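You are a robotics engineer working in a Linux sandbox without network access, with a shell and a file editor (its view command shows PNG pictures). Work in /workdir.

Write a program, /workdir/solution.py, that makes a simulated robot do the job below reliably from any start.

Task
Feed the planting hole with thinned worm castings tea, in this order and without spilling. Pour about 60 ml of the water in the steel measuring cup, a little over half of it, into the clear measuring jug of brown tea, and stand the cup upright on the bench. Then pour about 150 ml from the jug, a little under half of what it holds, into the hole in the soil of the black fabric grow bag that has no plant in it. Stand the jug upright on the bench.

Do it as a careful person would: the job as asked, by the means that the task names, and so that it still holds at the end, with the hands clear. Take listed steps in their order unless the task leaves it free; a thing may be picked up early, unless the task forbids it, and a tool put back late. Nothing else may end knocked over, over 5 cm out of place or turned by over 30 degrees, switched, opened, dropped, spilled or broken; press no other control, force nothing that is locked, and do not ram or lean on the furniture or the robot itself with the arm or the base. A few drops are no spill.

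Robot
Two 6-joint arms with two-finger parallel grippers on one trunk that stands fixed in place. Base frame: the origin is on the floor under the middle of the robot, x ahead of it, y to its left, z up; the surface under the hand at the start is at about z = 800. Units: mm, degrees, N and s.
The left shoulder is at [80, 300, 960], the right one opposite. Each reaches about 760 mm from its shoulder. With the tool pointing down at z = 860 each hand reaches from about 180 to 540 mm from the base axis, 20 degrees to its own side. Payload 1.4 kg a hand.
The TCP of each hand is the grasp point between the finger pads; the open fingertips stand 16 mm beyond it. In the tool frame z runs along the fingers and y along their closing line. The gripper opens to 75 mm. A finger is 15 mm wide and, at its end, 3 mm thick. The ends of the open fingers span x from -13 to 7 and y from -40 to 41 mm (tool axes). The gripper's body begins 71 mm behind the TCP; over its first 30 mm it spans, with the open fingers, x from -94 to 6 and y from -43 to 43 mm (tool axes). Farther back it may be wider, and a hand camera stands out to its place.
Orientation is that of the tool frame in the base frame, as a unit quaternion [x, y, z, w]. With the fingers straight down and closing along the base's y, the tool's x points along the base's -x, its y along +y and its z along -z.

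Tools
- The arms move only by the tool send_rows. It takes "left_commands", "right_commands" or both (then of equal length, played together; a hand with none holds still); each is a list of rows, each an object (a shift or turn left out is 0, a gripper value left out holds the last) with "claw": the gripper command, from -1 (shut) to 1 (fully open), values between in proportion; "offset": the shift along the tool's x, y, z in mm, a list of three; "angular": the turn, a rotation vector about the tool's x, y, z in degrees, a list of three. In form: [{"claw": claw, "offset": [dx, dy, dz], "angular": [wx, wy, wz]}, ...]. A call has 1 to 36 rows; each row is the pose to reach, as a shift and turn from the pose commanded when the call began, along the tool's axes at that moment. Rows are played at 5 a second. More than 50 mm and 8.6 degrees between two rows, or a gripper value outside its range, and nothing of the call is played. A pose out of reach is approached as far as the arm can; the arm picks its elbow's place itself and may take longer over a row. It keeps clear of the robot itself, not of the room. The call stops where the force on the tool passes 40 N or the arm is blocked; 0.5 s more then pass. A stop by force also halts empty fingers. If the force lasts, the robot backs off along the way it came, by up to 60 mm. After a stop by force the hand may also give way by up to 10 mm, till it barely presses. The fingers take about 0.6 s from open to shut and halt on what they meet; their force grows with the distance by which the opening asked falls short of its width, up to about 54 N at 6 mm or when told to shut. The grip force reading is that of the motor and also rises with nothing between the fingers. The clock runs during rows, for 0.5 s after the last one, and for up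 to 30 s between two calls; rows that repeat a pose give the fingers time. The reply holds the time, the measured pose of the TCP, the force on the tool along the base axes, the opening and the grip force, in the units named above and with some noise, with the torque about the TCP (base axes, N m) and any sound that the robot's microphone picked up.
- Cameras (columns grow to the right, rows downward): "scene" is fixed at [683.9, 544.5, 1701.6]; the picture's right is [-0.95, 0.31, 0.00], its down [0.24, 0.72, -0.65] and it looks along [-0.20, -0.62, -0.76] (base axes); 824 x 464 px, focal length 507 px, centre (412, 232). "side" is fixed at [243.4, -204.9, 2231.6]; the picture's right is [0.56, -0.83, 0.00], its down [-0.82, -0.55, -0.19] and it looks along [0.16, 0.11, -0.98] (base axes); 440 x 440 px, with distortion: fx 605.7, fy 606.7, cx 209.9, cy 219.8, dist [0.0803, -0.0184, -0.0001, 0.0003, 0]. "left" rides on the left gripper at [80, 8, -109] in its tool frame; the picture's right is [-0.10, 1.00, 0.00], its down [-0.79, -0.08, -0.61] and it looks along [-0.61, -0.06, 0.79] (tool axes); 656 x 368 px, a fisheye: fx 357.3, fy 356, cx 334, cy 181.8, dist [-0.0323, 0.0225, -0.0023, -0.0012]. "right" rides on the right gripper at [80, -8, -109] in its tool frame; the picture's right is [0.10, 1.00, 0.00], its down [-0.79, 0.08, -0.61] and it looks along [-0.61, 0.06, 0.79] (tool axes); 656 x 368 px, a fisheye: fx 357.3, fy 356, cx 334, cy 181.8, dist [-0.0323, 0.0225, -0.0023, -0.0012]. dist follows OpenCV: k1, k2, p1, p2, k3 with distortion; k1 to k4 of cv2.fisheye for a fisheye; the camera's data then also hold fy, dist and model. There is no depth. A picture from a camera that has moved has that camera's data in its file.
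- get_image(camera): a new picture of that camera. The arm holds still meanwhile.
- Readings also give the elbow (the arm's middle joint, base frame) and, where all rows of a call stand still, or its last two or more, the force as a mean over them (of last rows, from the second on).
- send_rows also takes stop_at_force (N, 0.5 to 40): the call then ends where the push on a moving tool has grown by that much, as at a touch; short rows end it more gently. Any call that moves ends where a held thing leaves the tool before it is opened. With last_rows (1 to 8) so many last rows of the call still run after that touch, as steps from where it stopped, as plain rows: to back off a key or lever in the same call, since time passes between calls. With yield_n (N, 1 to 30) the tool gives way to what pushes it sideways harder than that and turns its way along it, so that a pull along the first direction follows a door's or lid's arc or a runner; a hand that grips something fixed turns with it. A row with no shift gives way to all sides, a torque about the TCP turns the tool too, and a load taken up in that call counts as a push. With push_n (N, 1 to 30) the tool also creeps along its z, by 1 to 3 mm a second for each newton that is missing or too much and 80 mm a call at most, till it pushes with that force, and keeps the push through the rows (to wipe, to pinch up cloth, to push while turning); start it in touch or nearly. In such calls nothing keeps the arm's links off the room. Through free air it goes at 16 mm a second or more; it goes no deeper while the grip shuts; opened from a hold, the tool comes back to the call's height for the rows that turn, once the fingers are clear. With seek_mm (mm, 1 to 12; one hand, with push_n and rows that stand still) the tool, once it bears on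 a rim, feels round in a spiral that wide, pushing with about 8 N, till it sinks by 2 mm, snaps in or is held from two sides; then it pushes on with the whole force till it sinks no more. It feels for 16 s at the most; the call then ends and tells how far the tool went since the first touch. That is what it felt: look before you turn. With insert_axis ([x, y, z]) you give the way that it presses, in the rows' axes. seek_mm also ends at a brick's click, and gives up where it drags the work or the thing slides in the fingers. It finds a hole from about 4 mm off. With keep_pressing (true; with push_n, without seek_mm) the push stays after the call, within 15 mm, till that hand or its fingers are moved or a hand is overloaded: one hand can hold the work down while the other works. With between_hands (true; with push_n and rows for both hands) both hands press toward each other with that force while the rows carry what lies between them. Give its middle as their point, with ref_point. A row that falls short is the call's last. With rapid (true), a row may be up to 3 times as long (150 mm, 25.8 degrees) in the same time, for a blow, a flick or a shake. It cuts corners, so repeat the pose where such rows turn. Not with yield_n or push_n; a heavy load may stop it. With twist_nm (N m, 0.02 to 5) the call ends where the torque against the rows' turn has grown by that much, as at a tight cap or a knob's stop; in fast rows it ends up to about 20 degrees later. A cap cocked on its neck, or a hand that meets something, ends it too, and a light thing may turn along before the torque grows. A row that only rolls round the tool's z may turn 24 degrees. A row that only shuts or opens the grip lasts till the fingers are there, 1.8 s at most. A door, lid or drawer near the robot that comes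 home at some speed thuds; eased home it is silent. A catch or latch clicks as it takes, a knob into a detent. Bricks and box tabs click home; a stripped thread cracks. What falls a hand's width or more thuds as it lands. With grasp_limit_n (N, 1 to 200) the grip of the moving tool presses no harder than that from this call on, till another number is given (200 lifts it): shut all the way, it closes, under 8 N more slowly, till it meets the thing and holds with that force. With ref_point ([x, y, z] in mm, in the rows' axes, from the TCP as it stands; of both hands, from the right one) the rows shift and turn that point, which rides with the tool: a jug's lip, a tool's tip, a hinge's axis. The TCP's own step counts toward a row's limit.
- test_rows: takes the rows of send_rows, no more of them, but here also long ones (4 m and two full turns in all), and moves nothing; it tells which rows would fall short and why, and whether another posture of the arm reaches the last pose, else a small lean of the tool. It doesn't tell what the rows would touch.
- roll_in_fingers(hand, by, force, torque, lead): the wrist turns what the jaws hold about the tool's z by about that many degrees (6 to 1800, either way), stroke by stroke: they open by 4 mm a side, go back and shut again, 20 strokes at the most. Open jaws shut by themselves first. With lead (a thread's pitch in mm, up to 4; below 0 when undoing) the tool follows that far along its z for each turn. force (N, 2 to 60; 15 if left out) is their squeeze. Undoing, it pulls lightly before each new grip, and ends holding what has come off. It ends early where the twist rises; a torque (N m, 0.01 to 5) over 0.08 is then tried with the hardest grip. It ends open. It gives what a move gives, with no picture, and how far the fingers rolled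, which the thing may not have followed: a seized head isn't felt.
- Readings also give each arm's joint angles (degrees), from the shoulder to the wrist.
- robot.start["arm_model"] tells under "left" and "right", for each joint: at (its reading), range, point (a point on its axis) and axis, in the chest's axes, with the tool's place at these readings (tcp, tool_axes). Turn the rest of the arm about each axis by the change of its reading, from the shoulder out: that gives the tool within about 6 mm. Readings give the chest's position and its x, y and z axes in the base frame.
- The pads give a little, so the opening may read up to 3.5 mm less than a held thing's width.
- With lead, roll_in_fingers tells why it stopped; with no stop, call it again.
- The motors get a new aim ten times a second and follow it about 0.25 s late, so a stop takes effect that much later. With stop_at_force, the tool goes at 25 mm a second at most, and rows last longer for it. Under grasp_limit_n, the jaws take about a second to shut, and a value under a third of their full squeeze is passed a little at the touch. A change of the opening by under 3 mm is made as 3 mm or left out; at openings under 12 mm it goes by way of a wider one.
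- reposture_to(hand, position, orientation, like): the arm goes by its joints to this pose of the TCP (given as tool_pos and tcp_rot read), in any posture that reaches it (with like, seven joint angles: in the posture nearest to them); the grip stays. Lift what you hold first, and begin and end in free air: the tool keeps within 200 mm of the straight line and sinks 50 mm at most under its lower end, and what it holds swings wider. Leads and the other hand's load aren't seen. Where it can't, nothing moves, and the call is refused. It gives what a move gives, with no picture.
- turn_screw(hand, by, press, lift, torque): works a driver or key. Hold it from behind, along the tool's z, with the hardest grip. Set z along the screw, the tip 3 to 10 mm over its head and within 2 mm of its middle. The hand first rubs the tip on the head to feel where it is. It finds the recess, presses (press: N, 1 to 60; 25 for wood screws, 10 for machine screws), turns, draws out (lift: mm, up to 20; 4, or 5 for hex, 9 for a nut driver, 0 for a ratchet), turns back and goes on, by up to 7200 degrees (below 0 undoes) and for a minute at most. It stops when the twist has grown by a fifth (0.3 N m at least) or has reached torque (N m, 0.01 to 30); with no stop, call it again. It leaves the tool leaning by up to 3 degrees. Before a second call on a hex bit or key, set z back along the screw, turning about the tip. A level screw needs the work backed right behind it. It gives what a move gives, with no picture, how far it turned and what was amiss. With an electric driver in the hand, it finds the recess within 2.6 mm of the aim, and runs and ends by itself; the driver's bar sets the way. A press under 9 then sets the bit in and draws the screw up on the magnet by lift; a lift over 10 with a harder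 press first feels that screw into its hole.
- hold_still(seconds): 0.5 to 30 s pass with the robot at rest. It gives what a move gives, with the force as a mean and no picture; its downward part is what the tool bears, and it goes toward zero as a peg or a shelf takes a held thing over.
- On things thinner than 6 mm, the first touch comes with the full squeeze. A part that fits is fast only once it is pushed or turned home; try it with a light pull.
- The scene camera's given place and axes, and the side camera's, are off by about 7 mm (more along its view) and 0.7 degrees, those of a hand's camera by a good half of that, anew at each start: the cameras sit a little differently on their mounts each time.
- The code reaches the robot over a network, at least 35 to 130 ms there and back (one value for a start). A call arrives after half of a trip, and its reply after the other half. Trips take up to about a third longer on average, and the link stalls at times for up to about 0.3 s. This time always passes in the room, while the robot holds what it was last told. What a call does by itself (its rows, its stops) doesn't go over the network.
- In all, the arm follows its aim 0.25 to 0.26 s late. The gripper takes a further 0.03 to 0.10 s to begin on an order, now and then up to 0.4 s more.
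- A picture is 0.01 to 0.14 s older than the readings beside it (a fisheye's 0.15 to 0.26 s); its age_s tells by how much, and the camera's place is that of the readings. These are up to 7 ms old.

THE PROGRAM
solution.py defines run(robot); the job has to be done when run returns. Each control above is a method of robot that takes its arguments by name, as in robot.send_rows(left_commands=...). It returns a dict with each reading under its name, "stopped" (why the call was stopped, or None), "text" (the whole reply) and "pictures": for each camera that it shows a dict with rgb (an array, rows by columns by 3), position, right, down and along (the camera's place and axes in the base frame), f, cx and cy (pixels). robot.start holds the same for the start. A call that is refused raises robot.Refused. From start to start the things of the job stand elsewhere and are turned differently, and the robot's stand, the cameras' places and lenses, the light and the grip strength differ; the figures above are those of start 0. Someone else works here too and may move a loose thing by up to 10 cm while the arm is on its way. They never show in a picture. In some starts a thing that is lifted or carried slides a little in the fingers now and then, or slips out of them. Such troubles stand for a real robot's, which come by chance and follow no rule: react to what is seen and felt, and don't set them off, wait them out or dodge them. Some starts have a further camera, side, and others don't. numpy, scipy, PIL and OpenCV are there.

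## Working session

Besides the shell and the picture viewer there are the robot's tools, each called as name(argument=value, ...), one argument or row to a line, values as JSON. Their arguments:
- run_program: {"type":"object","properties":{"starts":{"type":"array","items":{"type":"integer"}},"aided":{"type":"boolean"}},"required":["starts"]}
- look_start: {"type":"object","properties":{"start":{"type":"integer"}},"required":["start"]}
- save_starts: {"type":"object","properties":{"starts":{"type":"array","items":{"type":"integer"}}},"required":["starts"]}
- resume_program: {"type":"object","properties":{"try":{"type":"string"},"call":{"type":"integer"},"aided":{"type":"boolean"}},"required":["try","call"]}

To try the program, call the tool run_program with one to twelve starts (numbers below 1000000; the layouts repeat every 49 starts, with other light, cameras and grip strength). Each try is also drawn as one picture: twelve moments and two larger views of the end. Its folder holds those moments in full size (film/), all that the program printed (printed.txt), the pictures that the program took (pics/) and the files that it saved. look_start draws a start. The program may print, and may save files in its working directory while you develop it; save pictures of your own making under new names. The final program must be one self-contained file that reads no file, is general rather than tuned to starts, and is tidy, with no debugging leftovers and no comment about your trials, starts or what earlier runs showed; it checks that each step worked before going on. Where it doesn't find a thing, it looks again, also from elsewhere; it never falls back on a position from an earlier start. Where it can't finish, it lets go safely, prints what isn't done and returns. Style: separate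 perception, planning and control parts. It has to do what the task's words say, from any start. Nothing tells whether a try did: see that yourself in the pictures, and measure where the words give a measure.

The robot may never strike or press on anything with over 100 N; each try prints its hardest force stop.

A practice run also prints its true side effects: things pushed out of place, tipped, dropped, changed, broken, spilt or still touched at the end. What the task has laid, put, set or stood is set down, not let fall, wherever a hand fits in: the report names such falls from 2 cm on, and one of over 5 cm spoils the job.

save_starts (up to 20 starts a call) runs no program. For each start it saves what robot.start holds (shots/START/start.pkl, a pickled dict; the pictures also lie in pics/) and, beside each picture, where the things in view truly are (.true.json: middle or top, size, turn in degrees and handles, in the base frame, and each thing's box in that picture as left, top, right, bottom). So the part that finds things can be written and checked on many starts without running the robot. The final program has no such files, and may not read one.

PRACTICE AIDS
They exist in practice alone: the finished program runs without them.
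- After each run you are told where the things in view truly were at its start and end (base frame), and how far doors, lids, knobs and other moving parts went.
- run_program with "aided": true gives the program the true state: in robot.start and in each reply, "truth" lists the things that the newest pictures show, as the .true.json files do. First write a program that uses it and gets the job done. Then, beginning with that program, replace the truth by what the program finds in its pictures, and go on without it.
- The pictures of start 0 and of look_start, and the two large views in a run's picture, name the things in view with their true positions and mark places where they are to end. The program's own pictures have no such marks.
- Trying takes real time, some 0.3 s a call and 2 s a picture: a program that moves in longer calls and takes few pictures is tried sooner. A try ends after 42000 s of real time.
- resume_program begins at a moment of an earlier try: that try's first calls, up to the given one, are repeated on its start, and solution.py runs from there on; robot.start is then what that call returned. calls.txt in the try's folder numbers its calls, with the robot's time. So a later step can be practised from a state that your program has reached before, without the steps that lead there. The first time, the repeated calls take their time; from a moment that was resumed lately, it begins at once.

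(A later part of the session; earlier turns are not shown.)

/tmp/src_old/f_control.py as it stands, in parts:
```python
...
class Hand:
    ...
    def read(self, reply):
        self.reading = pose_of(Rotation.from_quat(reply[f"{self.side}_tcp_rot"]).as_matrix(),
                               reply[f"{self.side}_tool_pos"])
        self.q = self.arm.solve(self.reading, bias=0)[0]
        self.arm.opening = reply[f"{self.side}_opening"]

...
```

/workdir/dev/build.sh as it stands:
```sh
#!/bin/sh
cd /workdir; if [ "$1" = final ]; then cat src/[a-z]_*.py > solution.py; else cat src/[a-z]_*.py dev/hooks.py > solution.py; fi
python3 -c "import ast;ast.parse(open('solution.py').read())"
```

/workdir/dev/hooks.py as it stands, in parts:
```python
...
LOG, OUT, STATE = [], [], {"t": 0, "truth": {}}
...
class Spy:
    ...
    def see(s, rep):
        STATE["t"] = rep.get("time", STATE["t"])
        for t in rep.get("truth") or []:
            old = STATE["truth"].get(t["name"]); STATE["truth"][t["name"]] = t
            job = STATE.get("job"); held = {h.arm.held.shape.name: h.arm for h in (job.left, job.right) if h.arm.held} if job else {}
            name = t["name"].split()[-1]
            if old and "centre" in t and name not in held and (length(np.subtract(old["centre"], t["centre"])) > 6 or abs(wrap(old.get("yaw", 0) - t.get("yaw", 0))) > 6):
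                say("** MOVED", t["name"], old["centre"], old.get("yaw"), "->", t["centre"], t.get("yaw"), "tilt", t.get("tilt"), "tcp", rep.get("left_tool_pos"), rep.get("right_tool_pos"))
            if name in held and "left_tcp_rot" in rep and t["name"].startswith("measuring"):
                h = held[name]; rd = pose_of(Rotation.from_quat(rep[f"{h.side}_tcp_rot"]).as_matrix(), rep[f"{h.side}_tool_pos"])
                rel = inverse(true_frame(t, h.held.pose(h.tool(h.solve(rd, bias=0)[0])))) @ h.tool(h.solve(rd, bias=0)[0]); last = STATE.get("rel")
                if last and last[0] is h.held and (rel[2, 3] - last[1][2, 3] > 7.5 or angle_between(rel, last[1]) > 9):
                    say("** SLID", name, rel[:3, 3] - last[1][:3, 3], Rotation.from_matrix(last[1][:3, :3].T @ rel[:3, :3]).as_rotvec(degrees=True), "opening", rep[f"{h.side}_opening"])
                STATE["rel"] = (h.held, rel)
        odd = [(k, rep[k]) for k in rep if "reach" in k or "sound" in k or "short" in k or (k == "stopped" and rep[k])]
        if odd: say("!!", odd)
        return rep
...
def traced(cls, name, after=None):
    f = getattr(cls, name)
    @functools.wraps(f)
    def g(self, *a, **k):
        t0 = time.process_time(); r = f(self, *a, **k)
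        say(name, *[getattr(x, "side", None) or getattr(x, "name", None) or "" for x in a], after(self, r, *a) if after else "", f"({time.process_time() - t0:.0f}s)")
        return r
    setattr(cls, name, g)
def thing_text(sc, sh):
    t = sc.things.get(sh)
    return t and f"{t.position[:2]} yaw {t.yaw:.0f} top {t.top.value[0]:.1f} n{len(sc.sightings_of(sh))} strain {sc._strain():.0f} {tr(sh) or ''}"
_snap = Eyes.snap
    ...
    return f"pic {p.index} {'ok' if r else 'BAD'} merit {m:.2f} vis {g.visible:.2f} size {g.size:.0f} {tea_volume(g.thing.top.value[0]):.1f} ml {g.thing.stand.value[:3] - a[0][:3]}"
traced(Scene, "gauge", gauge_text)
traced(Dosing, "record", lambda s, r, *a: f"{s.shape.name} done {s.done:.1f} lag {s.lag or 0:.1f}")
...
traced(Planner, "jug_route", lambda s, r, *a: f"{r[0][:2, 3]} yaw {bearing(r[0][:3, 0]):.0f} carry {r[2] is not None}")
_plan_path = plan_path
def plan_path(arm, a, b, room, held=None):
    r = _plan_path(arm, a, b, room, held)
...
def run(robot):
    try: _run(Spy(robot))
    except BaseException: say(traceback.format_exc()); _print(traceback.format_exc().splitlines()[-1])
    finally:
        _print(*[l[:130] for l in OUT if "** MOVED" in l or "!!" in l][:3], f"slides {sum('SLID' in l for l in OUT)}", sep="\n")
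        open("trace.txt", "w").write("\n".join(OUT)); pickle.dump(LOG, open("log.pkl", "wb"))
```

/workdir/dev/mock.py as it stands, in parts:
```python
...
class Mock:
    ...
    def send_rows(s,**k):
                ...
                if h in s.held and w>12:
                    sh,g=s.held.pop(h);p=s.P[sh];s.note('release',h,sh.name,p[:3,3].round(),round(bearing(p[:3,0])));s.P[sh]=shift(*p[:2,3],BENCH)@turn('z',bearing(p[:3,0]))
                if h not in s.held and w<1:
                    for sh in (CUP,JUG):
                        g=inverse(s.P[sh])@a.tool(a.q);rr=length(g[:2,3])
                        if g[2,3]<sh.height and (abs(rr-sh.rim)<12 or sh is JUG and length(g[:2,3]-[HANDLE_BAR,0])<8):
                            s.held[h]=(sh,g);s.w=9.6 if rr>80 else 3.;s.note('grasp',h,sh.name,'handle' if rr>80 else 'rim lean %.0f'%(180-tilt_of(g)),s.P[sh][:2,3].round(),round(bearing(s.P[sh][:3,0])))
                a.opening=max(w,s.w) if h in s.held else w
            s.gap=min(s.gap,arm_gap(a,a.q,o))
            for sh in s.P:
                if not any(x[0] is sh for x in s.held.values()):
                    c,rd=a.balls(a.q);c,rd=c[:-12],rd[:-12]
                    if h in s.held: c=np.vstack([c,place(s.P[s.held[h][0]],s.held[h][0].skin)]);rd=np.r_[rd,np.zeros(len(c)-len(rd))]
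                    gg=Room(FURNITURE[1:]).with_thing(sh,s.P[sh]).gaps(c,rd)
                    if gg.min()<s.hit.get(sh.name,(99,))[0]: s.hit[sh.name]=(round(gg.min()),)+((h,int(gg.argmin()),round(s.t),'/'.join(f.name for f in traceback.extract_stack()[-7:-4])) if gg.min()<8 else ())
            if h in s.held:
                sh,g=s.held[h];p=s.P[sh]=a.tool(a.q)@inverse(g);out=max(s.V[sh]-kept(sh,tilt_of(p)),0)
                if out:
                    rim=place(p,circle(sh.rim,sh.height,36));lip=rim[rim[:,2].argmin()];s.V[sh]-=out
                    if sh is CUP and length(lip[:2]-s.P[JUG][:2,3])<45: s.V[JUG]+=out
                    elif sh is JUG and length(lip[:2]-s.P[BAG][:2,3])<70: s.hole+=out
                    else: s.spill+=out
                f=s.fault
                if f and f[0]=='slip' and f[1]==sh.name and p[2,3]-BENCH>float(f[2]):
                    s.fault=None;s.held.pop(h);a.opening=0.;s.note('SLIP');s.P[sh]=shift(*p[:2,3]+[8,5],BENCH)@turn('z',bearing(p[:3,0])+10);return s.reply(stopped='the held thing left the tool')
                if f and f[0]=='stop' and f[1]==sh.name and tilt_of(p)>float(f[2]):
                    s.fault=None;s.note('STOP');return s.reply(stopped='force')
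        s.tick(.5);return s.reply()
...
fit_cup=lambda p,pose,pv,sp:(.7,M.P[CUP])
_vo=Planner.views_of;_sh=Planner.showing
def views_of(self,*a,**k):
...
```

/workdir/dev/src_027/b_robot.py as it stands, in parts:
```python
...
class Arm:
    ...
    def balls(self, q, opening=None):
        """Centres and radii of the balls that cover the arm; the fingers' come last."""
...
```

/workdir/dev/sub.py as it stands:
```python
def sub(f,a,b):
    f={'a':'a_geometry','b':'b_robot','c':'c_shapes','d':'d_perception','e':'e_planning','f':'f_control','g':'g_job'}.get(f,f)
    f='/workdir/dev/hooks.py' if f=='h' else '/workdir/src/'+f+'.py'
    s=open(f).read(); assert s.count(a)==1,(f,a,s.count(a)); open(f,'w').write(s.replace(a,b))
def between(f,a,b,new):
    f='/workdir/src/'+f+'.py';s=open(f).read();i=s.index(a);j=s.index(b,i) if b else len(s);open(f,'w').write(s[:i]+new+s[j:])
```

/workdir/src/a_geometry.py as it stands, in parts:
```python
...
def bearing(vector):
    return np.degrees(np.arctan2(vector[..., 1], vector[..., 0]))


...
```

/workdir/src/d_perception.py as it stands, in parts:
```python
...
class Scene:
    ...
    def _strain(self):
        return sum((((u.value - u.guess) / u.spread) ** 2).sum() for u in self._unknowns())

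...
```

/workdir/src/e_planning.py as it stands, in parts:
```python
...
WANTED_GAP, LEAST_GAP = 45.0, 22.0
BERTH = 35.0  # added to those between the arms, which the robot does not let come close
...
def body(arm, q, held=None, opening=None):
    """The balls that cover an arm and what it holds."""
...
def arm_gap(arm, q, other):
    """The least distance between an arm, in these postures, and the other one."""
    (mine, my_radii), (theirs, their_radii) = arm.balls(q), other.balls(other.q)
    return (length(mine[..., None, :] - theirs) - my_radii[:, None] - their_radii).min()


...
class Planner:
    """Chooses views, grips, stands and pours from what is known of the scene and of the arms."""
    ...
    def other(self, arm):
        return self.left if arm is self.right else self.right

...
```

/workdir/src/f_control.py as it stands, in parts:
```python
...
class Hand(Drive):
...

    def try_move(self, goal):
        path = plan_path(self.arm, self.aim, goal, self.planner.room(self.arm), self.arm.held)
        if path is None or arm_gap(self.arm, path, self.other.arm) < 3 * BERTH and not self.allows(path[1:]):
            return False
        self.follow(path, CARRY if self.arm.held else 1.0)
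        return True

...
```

```bash
cd /workdir; grep -l reposture runs/*/calls.txt | head; grep -l reposture dev/*.py dev/*/*.py 2>/dev/null | head; grep -n -B3 -A25 "left the tool" runs/027_start9/trace.txt | cut -c1-200 | head -70
```

```text
203- 845.7 lifted pic 93 open 9.7 ERR top [-1.9 11.7 -9.9] rot [-3.2  2.4  5. ] tilt 4
204- 845.7 take left jug   grip az 0 lean 62 q [-40.4  52.5  60.6   9.6 -12.7 -10.4] (3s)
205- 846.8 ** SLID jug [-23.5 -16.4 100.4] [15.8 -8.2  7.6] opening 0.0
206: 846.8 !! [('stopped', 'stopped in row 1 (left hand): the held thing left the tool; the commanded pose is now the measured one')]
207: 848.9 PRINT Held up: the right arm was stopped: stopped in row 1 (left hand): the held thing left the tool; the commanded pose is now the measured one.
208- 848.9 orient cup 12 108.0 margin 6.07
209- 855.8   pic 94 right cup [ 414.  -252.3] yaw 108 top 52.0 n13 strain 112 TRUE [ 408.5 -249.5  800.2] yaw 108.0 tilt 0
210- 864.5 opening left 9.7 0.0 tilt 6 move
211- 864.5 PRINT Held up: the jug is not in the fingers.
212- 866.7 down pic 95 open 0.0 ERR top [ -7.9 -15.5 -88.6] rot [ 0.9  6.5 24.3] tilt 0
213- 871.0 grip  left 31.9 TRUE [ 408.5 -249.5  800.2] yaw 108.0 tilt 0 TRUE [613.3 -52.1 799.7] yaw -95.0 tilt 0 (0s)
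214- 880.7 orient cup 13 108.0 margin 6.57
215- 891.0   pic 96 right cup [ 413.8 -252.4] yaw 108 top 52.0 n14 strain 111 TRUE [ 408.5 -249.5  800.2] yaw 108.0 tilt 0
216- 891.0   pic 96 right jug [617.8 -61.4] yaw -120 top 52.2 n1 strain 112 TRUE [613.3 -52.1 799.7] yaw -95.0 tilt 0
217- 891.0 orient cup 14 108.0 margin 6.85
218- 897.2   pic 97 right jug [616.  -60.1] yaw -120 top 52.2 n2 strain 113 TRUE [613.3 -52.1 799.7] yaw -95.0 tilt 0
219- 897.2   pic 97 right cup [ 414.  -252.3] yaw 108 top 52.0 n15 strain 114 TRUE [ 408.5 -249.5  800.2] yaw 108.0 tilt 0
220- 897.2 orient jug 2 -98.0 margin 2.17
221- 897.2 orient cup 15 108.0 margin 7.38
222- 902.9   pic 98 right jug [616.4 -60.1] yaw -98 top 52.2 n3 strain 115 TRUE [613.3 -52.1 799.7] yaw -95.0 tilt 0
223- 902.9   pic 98 right cup [ 414.2 -251.9] yaw 108 top 52.0 n16 strain 115 TRUE [ 408.5 -249.5  800.2] yaw 108.0 tilt 0
224- 902.9 orient jug 3 -96.0 margin 3.52
225- 902.9 jug_route [619.7 -30. ] yaw -100 carry True (0s)
226- 913.2 grip  left 75.0 TRUE [ 408.5 -249.5  800.2] yaw 108.0 tilt 0 TRUE [613.3 -52.1 799.7] yaw -95.0 tilt 0 (0s)
227- 918.4   pic 99 left jug [617.6 -60.9] yaw -96 top 52.2 n4 strain 116 TRUE [613.3 -52.1 799.7] yaw -95.0 tilt 0
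228- 921.8 grip  right 31.5 TRUE [ 408.5 -249.5  800.2] yaw 108.0 tilt 0 TRUE [613.3 -52.1 799.7] yaw -95.0 tilt 0 (0s)
229- 929.0 own pic 100 ERR top [-4.2  9.  -0.4] rot [-0.1  0.   1. ] tilt 0
230- 929.0   pic 101 left jug [617.7 -61. ] yaw -96 top 52.2 n5 strain 117 TRUE [613.3 -52.1 799.7] yaw -95.0 tilt 0
231- 936.8 own pic 102 ERR top [-4.4  9.1 -0.4] rot [-0.1  0.   1. ] tilt 0
232- 936.8   pic 103 left jug [617.8 -61.1] yaw -96 top 52.2 n6 strain 118 TRUE [613.3 -52.1 799.7] yaw -95.0 tilt 0
```

```bash
cd /workdir && sed -i 's/s.gap=min(s.gap,arm_gap(a,a.q,o))/gp=arm_gap(a,a.q,o);(gp<min(s.gap,45)) and s.note("NEAR",h,round(gp),"\/".join(f.name for f in traceback.extract_stack()[-8:-4]));s.gap=min(s.gap,gp)/; s/s.held.pop(h);a.opening=0.;/s.held.pop(h);a.opening=0.;a.q=np.clip(a.q,a.solve(t)[0]-PLAY,a.solve(t)[0]+PLAY);/' dev/mock.py; export OMP_NUM_THREADS=1; (timeout 200 python3 dev/mock.py 1:slip:jug:20 1:slip:jug:150 > /tmp/m1.txt 2>&1 &  timeout 200 python3 dev/mock.py 8:stop:jug:30 > /tmp/m2.txt 2>&1; wait); cat /tmp/m1.txt /tmp/m2.txt | sed 's/test_rows | //g' | grep -v "^ W"
```

```text
== 1:slip:jug:20 cpu 17 robot 491s calls 232 pics 52 water 59 hole 144 spill 0 armgap 78 {'jug': (10,), 'bag': (29,), 'cup': (11,)} held 99+135 high 143
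   grasp right cup rim lean 15 [ 309. -110.] 73 | go cup 34 | go cup 59 | release right cup [ 353. -147.  804.] 100 | grasp left jug handle [ 509. -226.] 60 | SLIP | PRINT Held up: the left arm's move ended early (the held thing left the tool). | grasp left jug handle [ 511. -212.] 69 | showing [670] [ 511. -212.] 69 0s | go jug 75 | go jug 144 | release left jug [ 512. -215.  795.] 70 | PRINT Water added: 59 ml. Tea poured: 144 ml.
== 1:slip:jug:150 cpu 8 robot 291s calls 132 pics 37 water 59 hole 0 spill 0 armgap 78 {'jug': (11,), 'bag': (37,), 'cup': (27,)} held 99+15 high 61
   grasp right cup rim lean 15 [ 309. -110.] 73 | go cup 34 | go cup 59 | release right cup [ 353. -147.  804.] 100 | grasp left jug handle [ 509. -226.] 60 | showing [670] [ 509. -226.] 60 0s | SLIP | PRINT Held up: the left arm's move ended early (the held thing left the tool). | PRINT Held up: the jug has slipped out of the fingers and fallen. | PRINT Not done: pouring the tea into the hole and standing the jug. | PRINT Water added: 59 ml. Tea poured: 0 ml.
== 8:stop:jug:30 cpu 16 robot 579s calls 268 pics 56 water 59 hole 149 spill 0 armgap -3 {'jug': (13,), 'bag': (31,), 'cup': (35,)} held 88+226 high 167
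   grasp right cup rim lean 35 [310. -90.] -55 | go cup 34 | go cup 59 | release right cup [353. -26. 804.] -140 | grasp left jug handle [537. -89.] -97 | showing [604, 652, 642, 653, 669] [ 503. -300.] -160 1s | STOP | PRINT Held up: the left arm's move ended early (force). | release left jug [537. -95. 811.] -100 | grasp left jug handle [537. -95.] -100 | showing [570, 630, 640, 654] [ 353. -300.] -160 0s | NEAR left 35 show_tea/carry/move/try_move | NEAR left 25 show_tea/carry/move/try_move | NEAR left 17 show_tea/carry/move/try_move | NEAR left 10 show_tea/carry/move/try_move | NEAR left 5 show_tea/carry/move/try_move | NEAR left 1 show_tea/carry/move/try_move | NEAR left -2 show_tea/carry/move/try_move | NEAR left -3 show_tea/carry/move/try_move | go jug 78 | go jug 149 | release left jug [ 355. -307.  810.] -160 | PRINT Water added: 59 ml. Tea poured: 149 ml.
```

```bash
cd /workdir && python3 - <<'E'
import sys; sys.path.insert(0,'dev')
from sub import *
sub('e','''    """The least distance between an arm, in these postures, and the other one."""
    (mine, my_radii), (theirs, their_radii) = arm.balls(q), other.balls(other.q)''','''    """The least distance between an arm, in these postures, and the other one, with what they hold."""
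    (mine, my_radii), (theirs, their_radii) = body(arm, q, arm.held), body(other, other.q, other.held)''')
sub('f','''    def try_move(self, goal):
''','''    def try_move(self, goal):
        if arm_gap(self.arm, goal, self.other.arm) < BERTH + LEAST_GAP:
            return False
''')
E
dev/build.sh final; awk 'length>120{print FILENAME": "FNR": "length}' src/*.py
for d in runs/02[3-7]_*; do echo $d $(stat -c %y $d/calls.txt | cut -c9-19) $(ls -t --time-style=+%H:%M -l $d/pics | awk 'NR==2{a=$6} END{print $6, a}') $(wc -l < $d/calls.txt) $(tail -1 $d/calls.txt | cut -c1-30); done
export OMP_NUM_THREADS=1; (timeout 250 python3 dev/mock.py 8:stop:jug:30 2 10 12 28 32 36 38 44 46 5 7 13 > /tmp/m1.txt 2>&1 &  timeout 250 python3 dev/mock.py 15 17 19 21 23 27 31 33 35 39 41 43 45 47 > /tmp/m2.txt 2>&1; wait); cat /tmp/m1.txt /tmp/m2.txt | grep  "^ W" | cut -c1-120 ; cat /tmp/m1.txt /tmp/m2.txt | grep "^==" | cut -c1-190;  cat /tmp/m1.txt /tmp/m2.txt | sed 's/test_rows | //g; s/PRINT Water added.*//' | grep -B1 -E "Held|Trace|REFUS|nopath|BAD|REACH|NEAR" | cut -c1-900
```

```text
runs/023_start12 01 00:00:00 263 263 561.3 s hold_still
runs/024_start12 01 00:00:00 267 267 567.8 s hold_still
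runs/025_start12 01 00:00:00 00:00 00:00 284 284 593.8 s hold_still
runs/026_start1 01 00:00:00 00:00 00:00 870 870 1819.5 s send_rows
runs/026_start12 01 00:00:00 00:00 00:00 322 322 626.8 s send_rows
runs/026_start2 01 00:00:00 00:00 00:00 760 760 1528.8 s send_rows
runs/026_start20 01 00:00:00 00:00 00:00 364 364 671.7 s send_rows
runs/026_start27 01 00:00:00 00:00 00:00 781 781 1676.4 s send_rows
runs/026_start3 01 00:00:00 00:00 00:00 642 642 1364.5 s send_rows
runs/026_start34 01 00:00:00 00:00 00:00 747 747 1660.3 s send_rows
runs/026_start8 01 00:00:00 00:00 00:00 742 742 1476.2 s send_rows
runs/027_start1 01 00:00:00 00:00 00:00 339 339 671.1 s send_rows
runs/027_start16 01 00:00:00 00:00 00:00 647 647 1284.5 s send_rows
runs/027_start2 01 00:00:00 00:00 00:00 295 295 540.1 s send_rows
runs/027_start27 01 00:00:00 00:00 00:00 566 566 1063.8 s send_rows
runs/027_start3 01 00:00:00 00:00 00:00 473 473 889.3 s send_rows
runs/027_start34 01 00:00:00 00:00 00:00 666 666 1346.0 s send_rows
runs/027_start40 01 00:00:00 00:00 00:00 622 622 1502.4 s send_rows
runs/027_start42 01 00:00:00 00:00 00:00 659 659 1296.6 s send_rows
runs/027_start8 01 00:00:00 00:00 00:00 321 321 637.3 s send_rows
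runs/027_start9 01 00:00:00 00:00 00:00 901 901 1788.1 s send_rows
 W 8 l:480:608/522/37 r:415:582/431/44 r:863:659/439/43 r:399:510/380/58 r:239:646/376/41 r:247:646/378/41 r:249:646/378
 W 2 l:82:626/533/39 r:762:628/424/26 r:1027:670/465/36 r:1026:670/467/36 r:1023:670/467/36 r:1482:670/424/37 r:1482:670
 W 10 l:400:657/448/44 r:1020:642/454/28 r:1168:670/382/42 r:1164:670/382/42 r:1167:670/381/42 r:1490:653/442/40 r:1490:
 W 12 l:408:636/557/42 r:1076:620/426/32 r:1219:656/425/45 r:1222:655/426/45 r:1218:655/427/45 r:1448:670/482/41 r:1448:
 W 28 l:329:612/486/27 l:680:585/486/27 r:325:570/458/39 r:841:670/386/42 r:840:670/386/42 r:836:670/386/42 r:1454:670/4
 W 32 l:466:632/518/37 l:623:659/518/37 r:1156:637/509/28 r:1230:663/436/44 r:1236:662/438/44 r:1237:663/437/44 r:1468:6
 W 36 l:222:614/580/38 l:658:661/514/38 r:1228:646/509/28 r:892:670/464/31 r:894:670/464/31 r:893:670/464/31 r:1431:670/
 W 38 l:194:589/543/51 r:661:603/412/41 r:1071:670/409/41 r:1074:670/409/42 r:1078:670/408/41 r:1467:664/333/42 r:1467:6
 W 44 l:446:632/538/39 l:573:598/511/30 r:534:648/474/28 r:867:670/441/38 r:869:670/441/38 r:873:670/441/38 r:1458:670/3
 W 46 l:417:597/510/33 l:453:599/507/25 r:826:598/415/44 r:879:667/418/43 r:867:666/420/44 r:879:666/419/44 r:1453:670/4
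 W 5 l:441:633/559/43 l:699:606/465/36 r:343:601/472/43 r:889:670/395/36 r:899:670/396/36 r:892:670/395/36 r:1434:670/37
 W 7 l:445:666/506/32 l:904:635/506/32 r:531:587/447/37 r:715:649/430/39 r:715:648/431/39 r:715:648/431/39 r:1470:670/41
 W 13 l:469:605/503/40 l:620:579/477/32 r:404:574/432/44 r:971:653/424/38 r:957:653/424/38 r:957:653/423/38 r:1449:670/4
 W 15 l:473:631/517/37 l:779:607/517/37 r:332:562/491/48 r:409:631/434/44 r:412:631/435/44 r:414:631/436/44 r:1411:670/3
 W 17 l:446:655/487/41 l:619:659/487/41 r:1046:641/449/26 r:929:670/404/33 r:949:670/405/33 r:941:670/405/33 r:1432:670/
 W 19 l:471:635/559/43 r:1108:644/497/26 r:1224:667/407/43 r:1213:664/410/44 r:1216:664/409/44 r:1469:670/384/41 r:1469:
 W 21 l:377:485/562/50 l:463:593/545/32 r:513:566/504/43 r:560:637/354/38 r:566:637/355/38 r:563:637/356/38 r:1410:669/3
 W 23 l:494:640/550/37 r:1100:603/500/39 r:1228:670/457/43 r:1238:653/456/42 r:1235:653/456/42 r:1466:670/360/42 r:1466:
 W 27 l:617:641/549/38 l:663:649/478/32 r:407:603/497/43 r:1047:614/470/39 r:1045:613/471/39 r:1044:613/471/39 r:1456:67
 W 31 l:531:652/513/40 l:998:661/514/29 r:538:603/417/31 r:1110:644/480/43 r:1104:643/480/44 r:1112:643/479/44 r:1466:67
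 W 33 l:367:638/553/42 l:632:604/475/40 r:704:602/458/39 r:558:668/380/43 r:564:667/379/43 r:564:667/380/43 r:1425:670/4
 W 35 l:280:586/556/38 l:573:588/556/38 r:431:570/403/42 r:786:650/414/44 r:794:649/415/44 r:790:649/414/44 r:1419:670/3
 W 39 l:484:640/496/39 l:760:626/495/34 r:575:570/449/40 r:1039:631/480/44 r:1042:631/481/44 r:1039:631/480/44 r:1465:67
 W 41 l:238:620/522/37 l:406:613/525/29 r:913:636/437/27 r:1091:670/398/40 r:1088:670/397/40 r:1089:670/398/40 r:1448:67
 W 43 l:574:658/520/33 l:661:658/520/33 r:1230:638/413/24 r:851:670/390/34 r:865:670/391/34 r:851:670/390/34 r:1439:670/
 W 45 l:533:662/494/39 r:937:646/434/28 r:1131:670/468/41 r:1127:670/468/41 r:1124:670/467/41 r:1467:670/425/42 r:1467:6
 W 47 l:391:622/540/33 l:757:593/540/33 r:554:603/445/41 r:684:652/372/44 r:683:652/373/44 r:684:652/372/44 r:1463:670/3
== 8:stop:jug:30 cpu 15 robot 570s calls 267 pics 56 water 59 hole 149 spill 0 armgap 55 {'jug': (13,), 'bag': (31,), 'cup': (35,)} held 88+217 high 167
== 2 cpu 13 robot 427s calls 203 pics 46 water 59 hole 145 spill 0 armgap 78 {'jug': (12,), 'bag': (27,), 'cup': (16,)} held 91+123 high 135
== 10 cpu 13 robot 425s calls 203 pics 45 water 59 hole 141 spill 0 armgap 79 {'bag': (32,), 'cup': (25,), 'jug': (8,)} held 94+132 high 134
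== 12 cpu 12 robot 402s calls 198 pics 45 water 59 hole 145 spill 0 armgap 80 {'cup': (39,), 'jug': (15,), 'bag': (30,)} held 85+129 high 134
== 28 cpu 14 robot 521s calls 241 pics 51 water 59 hole 142 spill 0 armgap 74 {'jug': (9,), 'cup': (31,), 'bag': (33,)} held 95+164 high 136
== 32 cpu 15 robot 495s calls 236 pics 51 water 59 hole 146 spill 0 armgap 86 {'jug': (10,), 'cup': (31,), 'bag': (30,)} held 86+157 high 135
== 36 cpu 14 robot 503s calls 240 pics 51 water 59 hole 140 spill 0 armgap 87 {'cup': (43,), 'jug': (10,), 'bag': (32,)} held 92+162 high 138
== 38 cpu 12 robot 444s calls 206 pics 46 water 59 hole 144 spill 0 armgap 83 {'jug': (9,), 'cup': (41,), 'bag': (32,)} held 95+124 high 134
== 44 cpu 11 robot 476s calls 233 pics 50 water 59 hole 145 spill 0 armgap 95 {'cup': (39,), 'jug': (9,), 'bag': (32,)} held 89+151 high 131
== 46 cpu 13 robot 508s calls 241 pics 50 water 59 hole 146 spill 0 armgap 80 {'jug': (10,), 'bag': (32,), 'cup': (35,)} held 95+161 high 133
== 5 cpu 14 robot 501s calls 243 pics 52 water 59 hole 145 spill 0 armgap 86 {'jug': (9,), 'bag': (32,), 'cup': (31,)} held 88+169 high 143
== 7 cpu 12 robot 491s calls 237 pics 51 water 59 hole 142 spill 0 armgap 76 {'jug': (11,), 'bag': (24,), 'cup': (20,)} held 96+160 high 137
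== 13 cpu 14 robot 497s calls 239 pics 50 water 59 hole 145 spill 0 armgap 79 {'cup': (31,), 'jug': (10,), 'bag': (32,)} held 89+162 high 129
== 15 cpu 14 robot 473s calls 232 pics 53 water 59 hole 142 spill 0 armgap 78 {'jug': (9,), 'cup': (34,), 'bag': (32,)} held 86+150 high 127
== 17 cpu 14 robot 511s calls 241 pics 50 water 59 hole 144 spill 0 armgap 101 {'cup': (39,), 'jug': (10,), 'bag': (24,)} held 99+163 high 139
== 19 cpu 13 robot 419s calls 206 pics 46 water 59 hole 146 spill 0 armgap 80 {'jug': (10,), 'cup': (40,), 'bag': (31,)} held 89+129 high 135
== 21 cpu 13 robot 516s calls 237 pics 51 water 59 hole 144 spill 0 armgap 75 {'bag': (14,), 'cup': (39,), 'jug': (10,)} held 93+156 high 130
== 23 cpu 12 robot 392s calls 197 pics 45 water 59 hole 145 spill 0 armgap 80 {'jug': (12,), 'bag': (24,), 'cup': (20,)} held 85+124 high 134
== 27 cpu 15 robot 486s calls 241 pics 51 water 59 hole 145 spill 0 armgap 86 {'cup': (39,), 'jug': (10,), 'bag': (32,)} held 86+160 high 125
== 31 cpu 14 robot 505s calls 240 pics 51 water 59 hole 145 spill 0 armgap 113 {'jug': (10,), 'bag': (24,), 'cup': (50,)} held 94+158 high 135
== 33 cpu 14 robot 470s calls 235 pics 51 water 59 hole 144 spill 0 armgap 80 {'cup': (48,), 'jug': (11,), 'bag': (16,)} held 87+156 high 132
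== 35 cpu 14 robot 478s calls 235 pics 51 water 59 hole 145 spill 0 armgap 79 {'cup': (41,), 'jug': (10,), 'bag': (24,)} held 87+156 high 128
== 39 cpu 15 robot 495s calls 243 pics 51 water 59 hole 145 spill 0 armgap 79 {'cup': (44,), 'jug': (10,), 'bag': (32,)} held 98+160 high 134
== 41 cpu 14 robot 504s calls 238 pics 51 water 59 hole 145 spill 0 armgap 79 {'jug': (9,), 'bag': (16,), 'cup': (46,)} held 87+159 high 132
== 43 cpu 14 robot 495s calls 237 pics 51 water 59 hole 145 spill 0 armgap 103 {'jug': (11,), 'cup': (36,), 'bag': (32,)} held 90+160 high 138
== 45 cpu 12 robot 420s calls 200 pics 46 water 59 hole 145 spill 0 armgap 103 {'jug': (10,), 'cup': (14,), 'bag': (32,)} held 89+123 high 132
== 47 cpu 14 robot 504s calls 234 pics 51 water 59 hole 147 spill 0 armgap 76 {'jug': (10,), 'bag': (30,), 'cup': (47,)} held 102+159 high 132
 W 8 l:480:608/522/37 r:415:582/431/44 r:863:659/439/43 r:399:510/380/58 r:239:646/376/41 r:247:646/378/41 r:249:646/378/41 r:965:670/344/37 r:965:670/397/40 r:965:670/358/43 
   grasp right cup rim lean 35 [310. -90.] -55 | go cup 34 | go cup 59 | release right cup [353. -26. 804.] -140 | grasp left jug handle [537. -89.] -97 | showing [604, 652, 642, 653, 669] [ 503. -300.] -160 1s | STOP | PRINT Held up: the left arm's move ended early (force). | release left jug [537. -95. 811.] -100 | grasp left jug handle [537. -95.] -100 | showing [570, 630, 640, 654] [ 353. -300.] -160 0s | go jug 78 | go jug 149 | release left jug [ 355. -307.  810.] -160 | 
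ls: cannot access 'runs/023_start12/pics': No such file or directory
ls: cannot access 'runs/024_start12/pics': No such file or directory
```

```bash
cd /workdir && python3 - <<'E'
import sys; sys.path.insert(0,'dev')
from sub import *
sub('h','''        STATE["t"] = rep.get("time", STATE["t"])
''','''        STATE["t"] = rep.get("time", STATE["t"])
        if STATE["t"] > 1000: raise SystemExit("time cap")
''')
sub('h','''_plan_path = plan_path
''','''traced(Planner, "showing", lambda s, r, *a: f"{r[:2, 3]} yaw {bearing(r[:3, 0]):.0f}")
traced(Planner, "jug_for_cup", lambda s, r, *a: r and f"{r[0][:2, 3]} yaw {bearing(r[0][:3, 0]):.0f}")
traced(Hand, "dose", lambda s, r, p, d: f"reached {d.reached}")
_plan_path = plan_path
''')
E
cat > /tmp/q.py <<'E'
import sys,os
os.chdir('/tmp')
src=open('/workdir/dev/mock.py').read()
exec(src[:src.index('_vo=Planner.views_of')])
h=open('/workdir/dev/hooks.py').read().replace('traced(Scene, "gauge", gauge_text)','').replace('strain {sc._strain():.0f}','')
exec(h)
M=Mock(9,[]);run(M)
E
OMP_NUM_THREADS=1 timeout 100 python3 /tmp/q.py; tail -12 /tmp/trace.txt | cut -c1-150; dev/build.sh; rm -rf dev/src_029; cp -r src dev/src_029
```

```text
Water added: 59 ml. Tea poured: 145 ml.
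slides 0
 460.5 feel [5, 4, 4, 4, 3, 3, 17]
 460.5 down pic 48 open 9.6 
 463.7 grip  left 32.0   (0s)
 465.8 set_down  [ 494.8 -240.3] yaw -160 (0s)
 472.7 orient cup 3 119.9 margin 1.00
 477.2   pic 49 right jug NEW [ 495.8 -240.6] yaw -161 top 33.4 n1  
 477.2   pic 49 right cup NEW [496.2 -88.7] yaw 120 top 52.0 n4  
 481.7   pic 50 right jug NEW [ 495.8 -240.6] yaw -161 top 33.4 n2  
 485.4   pic 51 right jug NEW [ 495.8 -240.6] yaw -161 top 33.4 n3  
 488.9   pic 52 right jug NEW [ 495.8 -240.6] yaw -161 top 33.4 n4  
 488.9 recount  jug 203.9 done 145.4 (0s)
 496.4 PRINT Water added: 59 ml. Tea poured: 145 ml.
```

run_program(
  starts=[163,173,155,156,168,184,162],
  aided=true,
)

```text
start 163: the program ran to its end; ended at 756 s after 381 calls; force stops 0; side effects: none; picture: runs/029_start163/film.png
truly, at the start (base frame, mm): measuring cup middle [434.0, -155.0, 826.0], turned -171.0 degrees; measuring jug middle [655.0, -125.0, 872.0], turned 81.0 degrees; potting bench top [860.0, -40.0, 800.0], turned -90.0 degrees; open grow bag middle [600.0, 221.0, 877.0], turned -90.0 degrees; grow bag rim middle [600.0, 220.0, 993.0]; potting scoop middle [735.0, -520.0, 821.0], turned -28.0 degrees
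truly, at the end (base frame, mm): measuring cup middle [441.0, -482.0, 826.0], turned 178.0 degrees; measuring jug middle [503.0, -275.0, 872.0], turned 178.0 degrees; potting bench top [860.0, -40.0, 800.0], turned -90.0 degrees; open grow bag middle [600.0, 220.0, 877.0], turned -90.0 degrees; grow bag rim middle [599.0, 220.0, 993.0]
Held up: the right arm's move ended early (stopped in row 20 (right hand): the held thing left the tool; the commanded pose is now the measured one).
Water added: 56 ml. Tea poured: 161 ml.
 157.5 !! [('stopped', 'stopped in row 20 (right hand): the held thing left the tool; the commanded pose is now the measured one')
 350.3 ** MOVED measuring cup [434.0, -155.0, 826.0] -171.0 -> [440.0, -160.0, 827.0] -164.0 tilt 1 tcp [263.6, 336.2, 1191.9] [47
 356.3 !! [('every row is in reach', '')]
slides 0

start 173: the program ran to its end; ended at 803 s after 420 calls; force stops 0; side effects: none; picture: runs/029_start173/film.png
truly, at the start (base frame, mm): measuring cup middle [436.0, -6.0, 826.0], turned -85.0 degrees; measuring jug middle [592.0, -146.0, 872.0], turned -77.0 degrees; potting bench top [810.0, 10.0, 800.0], turned -90.0 degrees; open grow bag middle [550.0, 270.0, 877.0], turned -90.0 degrees; grow bag rim middle [551.0, 269.0, 992.0]; dry leaf middle [776.0, 389.0, 802.0], turned -48.0 degrees; potting scoop middle [685.0, -470.0, 821.0], turned -28.0 degrees; plant label middle [620.0, -615.0, 801.0], turned -75.0 degrees
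truly, at the end (base frame, mm): measuring cup middle [391.0, 8.0, 826.0], turned -142.0 degrees; measuring jug middle [405.0, -211.0, 872.0], turned -117.0 degrees; potting bench top [810.0, 10.0, 800.0], turned -90.0 degrees; open grow bag middle [550.0, 270.0, 877.0], turned -90.0 degrees; grow bag rim middle [549.0, 269.0, 993.0]
Held up: the cup does not show where it was.
Water added: 57 ml. Tea poured: 176 ml.
 164.8 ** MOVED measuring cup [436.0, -6.0, 826.0] -85.0 -> [437.0, -4.0, 826.0] -92.0 tilt 0 tcp [261.7, 335.8, 1192.9] [463.1, 2
 186.2 !! [('every row is in reach', '')]
 415.4 ** MOVED measuring jug [592.0, -146.0, 872.0] -77.0 -> [598.0, -148.0, 872.0] -70.0 tilt 0 tcp [305.8, 106.5, 972.7] [610.6
slides 1

start 155: the program ran to its end; ended at 673 s after 362 calls; force stops 0; side effects: none; picture: runs/029_start155/film.png
truly, at the start (base frame, mm): measuring cup middle [335.0, -126.0, 826.0], turned -55.0 degrees; measuring jug middle [535.0, -104.0, 872.0], turned -97.0 degrees; potting bench top [760.0, -40.0, 800.0], turned -90.0 degrees; open grow bag middle [500.0, 221.0, 877.0], turned -90.0 degrees; potting scoop middle [635.0, -520.0, 821.0], turned -28.0 degrees; grow bag rim middle [500.0, 220.0, 993.0]; mycorrhizae pouch middle [759.0, -122.0, 854.0], turned -121.0 degrees; plant label middle [570.0, -665.0, 801.0], turned -75.0 degrees; pouch top middle [819.0, -157.0, 927.0]
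truly, at the end (base frame, mm): measuring cup middle [367.0, -296.0, 826.0], turned -64.0 degrees; measuring jug middle [502.0, -172.0, 872.0], turned -121.0 degrees; potting bench top [760.0, -40.0, 800.0], turned -90.0 degrees; open grow bag middle [499.0, 219.0, 877.0], turned -91.0 degrees; grow bag rim middle [499.0, 218.0, 993.0]
Water added: 58 ml. Tea poured: 164 ml.
 106.3 !! [('every row is in reach', '')]
 113.5 !! [('every row is in reach', '')]
 154.5 ** MOVED measuring cup [335.0, -126.0, 826.0] -55.0 -> [347.0, -125.0, 827.0] -44.0 tilt 0 tcp [262.8, 336.1, 1191.0] [332.
slides 2

start 156: the program ran to its end; ended at 689 s after 340 calls; force stops 0; side effects: none; picture: runs/029_start156/film.png
truly, at the start (base frame, mm): measuring cup middle [468.0, -73.0, 826.0], turned 107.0 degrees; measuring jug middle [610.0, -65.0, 872.0], turned -90.0 degrees; potting bench top [810.0, 10.0, 800.0], turned -90.0 degrees; open grow bag middle [550.0, 270.0, 877.0], turned -90.0 degrees; grow bag rim middle [551.0, 269.0, 992.0]; dry leaf middle [776.0, 389.0, 802.0], turned -48.0 degrees; potting scoop middle [685.0, -470.0, 821.0], turned -28.0 degrees; plant label middle [620.0, -615.0, 801.0], turned -75.0 degrees
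truly, at the end (base frame, mm): measuring cup middle [488.0, -71.0, 826.0], turned 96.0 degrees; measuring jug middle [484.0, -245.0, 872.0], turned -165.0 degrees; potting bench top [810.0, 10.0, 800.0], turned -90.0 degrees; open grow bag middle [552.0, 256.0, 877.0], turned -85.0 degrees; grow bag rim middle [552.0, 256.0, 993.0]
Held up: the right arm's move ended early (row 9 (row 9: the arm would meet the robot's body; short by 13.0 mm and 6.0 degrees)).
Water added: 60 ml. Tea poured: 150 ml.
  14.4 ** MOVED open grow bag [550.0, 270.0, 877.0] -90.0 -> [552.0, 257.0, 877.0] -85.0 tilt 0 tcp [261.8, 335.5, 1192.7] [260.0,
  14.4 ** MOVED grow bag rim [550.0, 269.0, 993.0] None -> [552.0, 256.0, 993.0] None tilt None tcp [261.8, 335.5, 1192.7] [260.0,
 188.1 ** MOVED measuring jug [495.0, -272.0, 876.0] -149.0 -> [504.0, -271.0, 872.0] -144.0 tilt 0 tcp [262.6, 334.6, 1192.5] [50
slides 6

start 168: the program ran to its end; ended at 685 s after 343 calls; force stops 0; side effects: none; picture: runs/029_start168/film.png
truly, at the start (base frame, mm): measuring cup middle [302.0, -102.0, 826.0], turned 149.0 degrees; measuring jug middle [495.0, -96.0, 872.0], turned 180.0 degrees; potting bench top [710.0, -90.0, 800.0], turned -90.0 degrees; open grow bag middle [450.0, 170.0, 877.0], turned -90.0 degrees; grow bag rim middle [450.0, 170.0, 993.0]; potting scoop middle [585.0, -570.0, 821.0], turned -28.0 degrees; mycorrhizae pouch middle [709.0, -172.0, 854.0], turned -121.0 degrees; pouch top middle [769.0, -207.0, 927.0]; blueberry plant middle [800.0, 471.0, 1060.0], turned -90.0 degrees; black nursery pot middle [783.0, 483.0, 893.0], turned -38.0 degrees; plant label middle [520.0, -715.0, 801.0], turned -75.0 degrees
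truly, at the end (base frame, mm): measuring cup middle [351.0, -361.0, 826.0], turned 109.0 degrees; measuring jug middle [502.0, -202.0, 872.0], turned 88.0 degrees; potting bench top [710.0, -90.0, 800.0], turned -90.0 degrees; open grow bag middle [450.0, 170.0, 877.0], turned -90.0 degrees; grow bag rim middle [449.0, 169.0, 993.0]
Water added: 58 ml. Tea poured: 145 ml.
 125.3 !! [('every row is in reach', '')]
 131.3 !! [('every row is in reach', '')]
 179.9 ** MOVED measuring cup [302.0, -102.0, 826.0] 149.0 -> [298.0, -103.0, 826.0] 156.0 tilt 1 tcp [262.1, 335.5, 1195.7] [305.
slides 0

start 184: the program ran to its end; ended at 789 s after 414 calls; force stops 0; side effects: none; picture: runs/029_start184/film.png
truly, at the start (base frame, mm): measuring cup middle [486.0, -219.0, 826.0], turned -108.0 degrees; measuring jug middle [665.0, -225.0, 872.0], turned 81.0 degrees; potting bench top [860.0, -90.0, 800.0], turned -90.0 degrees; open grow bag middle [600.0, 171.0, 877.0], turned -90.0 degrees; grow bag rim middle [600.0, 170.0, 993.0]; potting scoop middle [735.0, -570.0, 821.0], turned -28.0 degrees
truly, at the end (base frame, mm): measuring cup middle [450.0, -426.0, 826.0], turned -96.0 degrees; measuring jug middle [493.0, -205.0, 872.0], turned 61.0 degrees; potting bench top [860.0, -90.0, 800.0], turned -90.0 degrees; open grow bag middle [600.0, 170.0, 877.0], turned -90.0 degrees; grow bag rim middle [599.0, 169.0, 993.0]
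Water added: 59 ml. Tea poured: 150 ml.
  78.7 !! [('every row is in reach', '')]
  84.7 !! [('every row is in reach', '')]
  89.8 !! [('every row is in reach', '')]
slides 1

start 162: the program ran to its end; ended at 652 s after 321 calls; force stops 0; side effects: none; picture: runs/029_start162/film.png
truly, at the start (base frame, mm): measuring cup middle [321.0, -156.0, 826.0], turned -135.0 degrees; measuring jug middle [521.0, -119.0, 872.0], turned -76.0 degrees; potting bench top [760.0, -40.0, 800.0], turned -90.0 degrees; open grow bag middle [500.0, 221.0, 877.0], turned -90.0 degrees; potting scoop middle [635.0, -520.0, 821.0], turned -28.0 degrees; grow bag rim middle [500.0, 220.0, 993.0]; mycorrhizae pouch middle [759.0, -122.0, 854.0], turned -121.0 degrees; plant label middle [570.0, -665.0, 801.0], turned -75.0 degrees; pouch top middle [819.0, -157.0, 927.0]
truly, at the end (base frame, mm): measuring cup middle [310.0, -23.0, 826.0], turned -179.0 degrees; measuring jug middle [404.0, -190.0, 872.0], turned -128.0 degrees; potting bench top [760.0, -40.0, 800.0], turned -90.0 degrees; open grow bag middle [500.0, 220.0, 877.0], turned -90.0 degrees; grow bag rim middle [499.0, 220.0, 993.0]
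Water added: 62 ml. Tea poured: 151 ml.
 158.2 ** MOVED measuring cup [321.0, -156.0, 826.0] -135.0 -> [323.0, -148.0, 826.0] -145.0 tilt 1 tcp [260.8, 335.4, 1193.0] [35
 423.6 !! [('every row is in reach', '')]
 454.4 !! [('every row is in reach', '')]
slides 3
```

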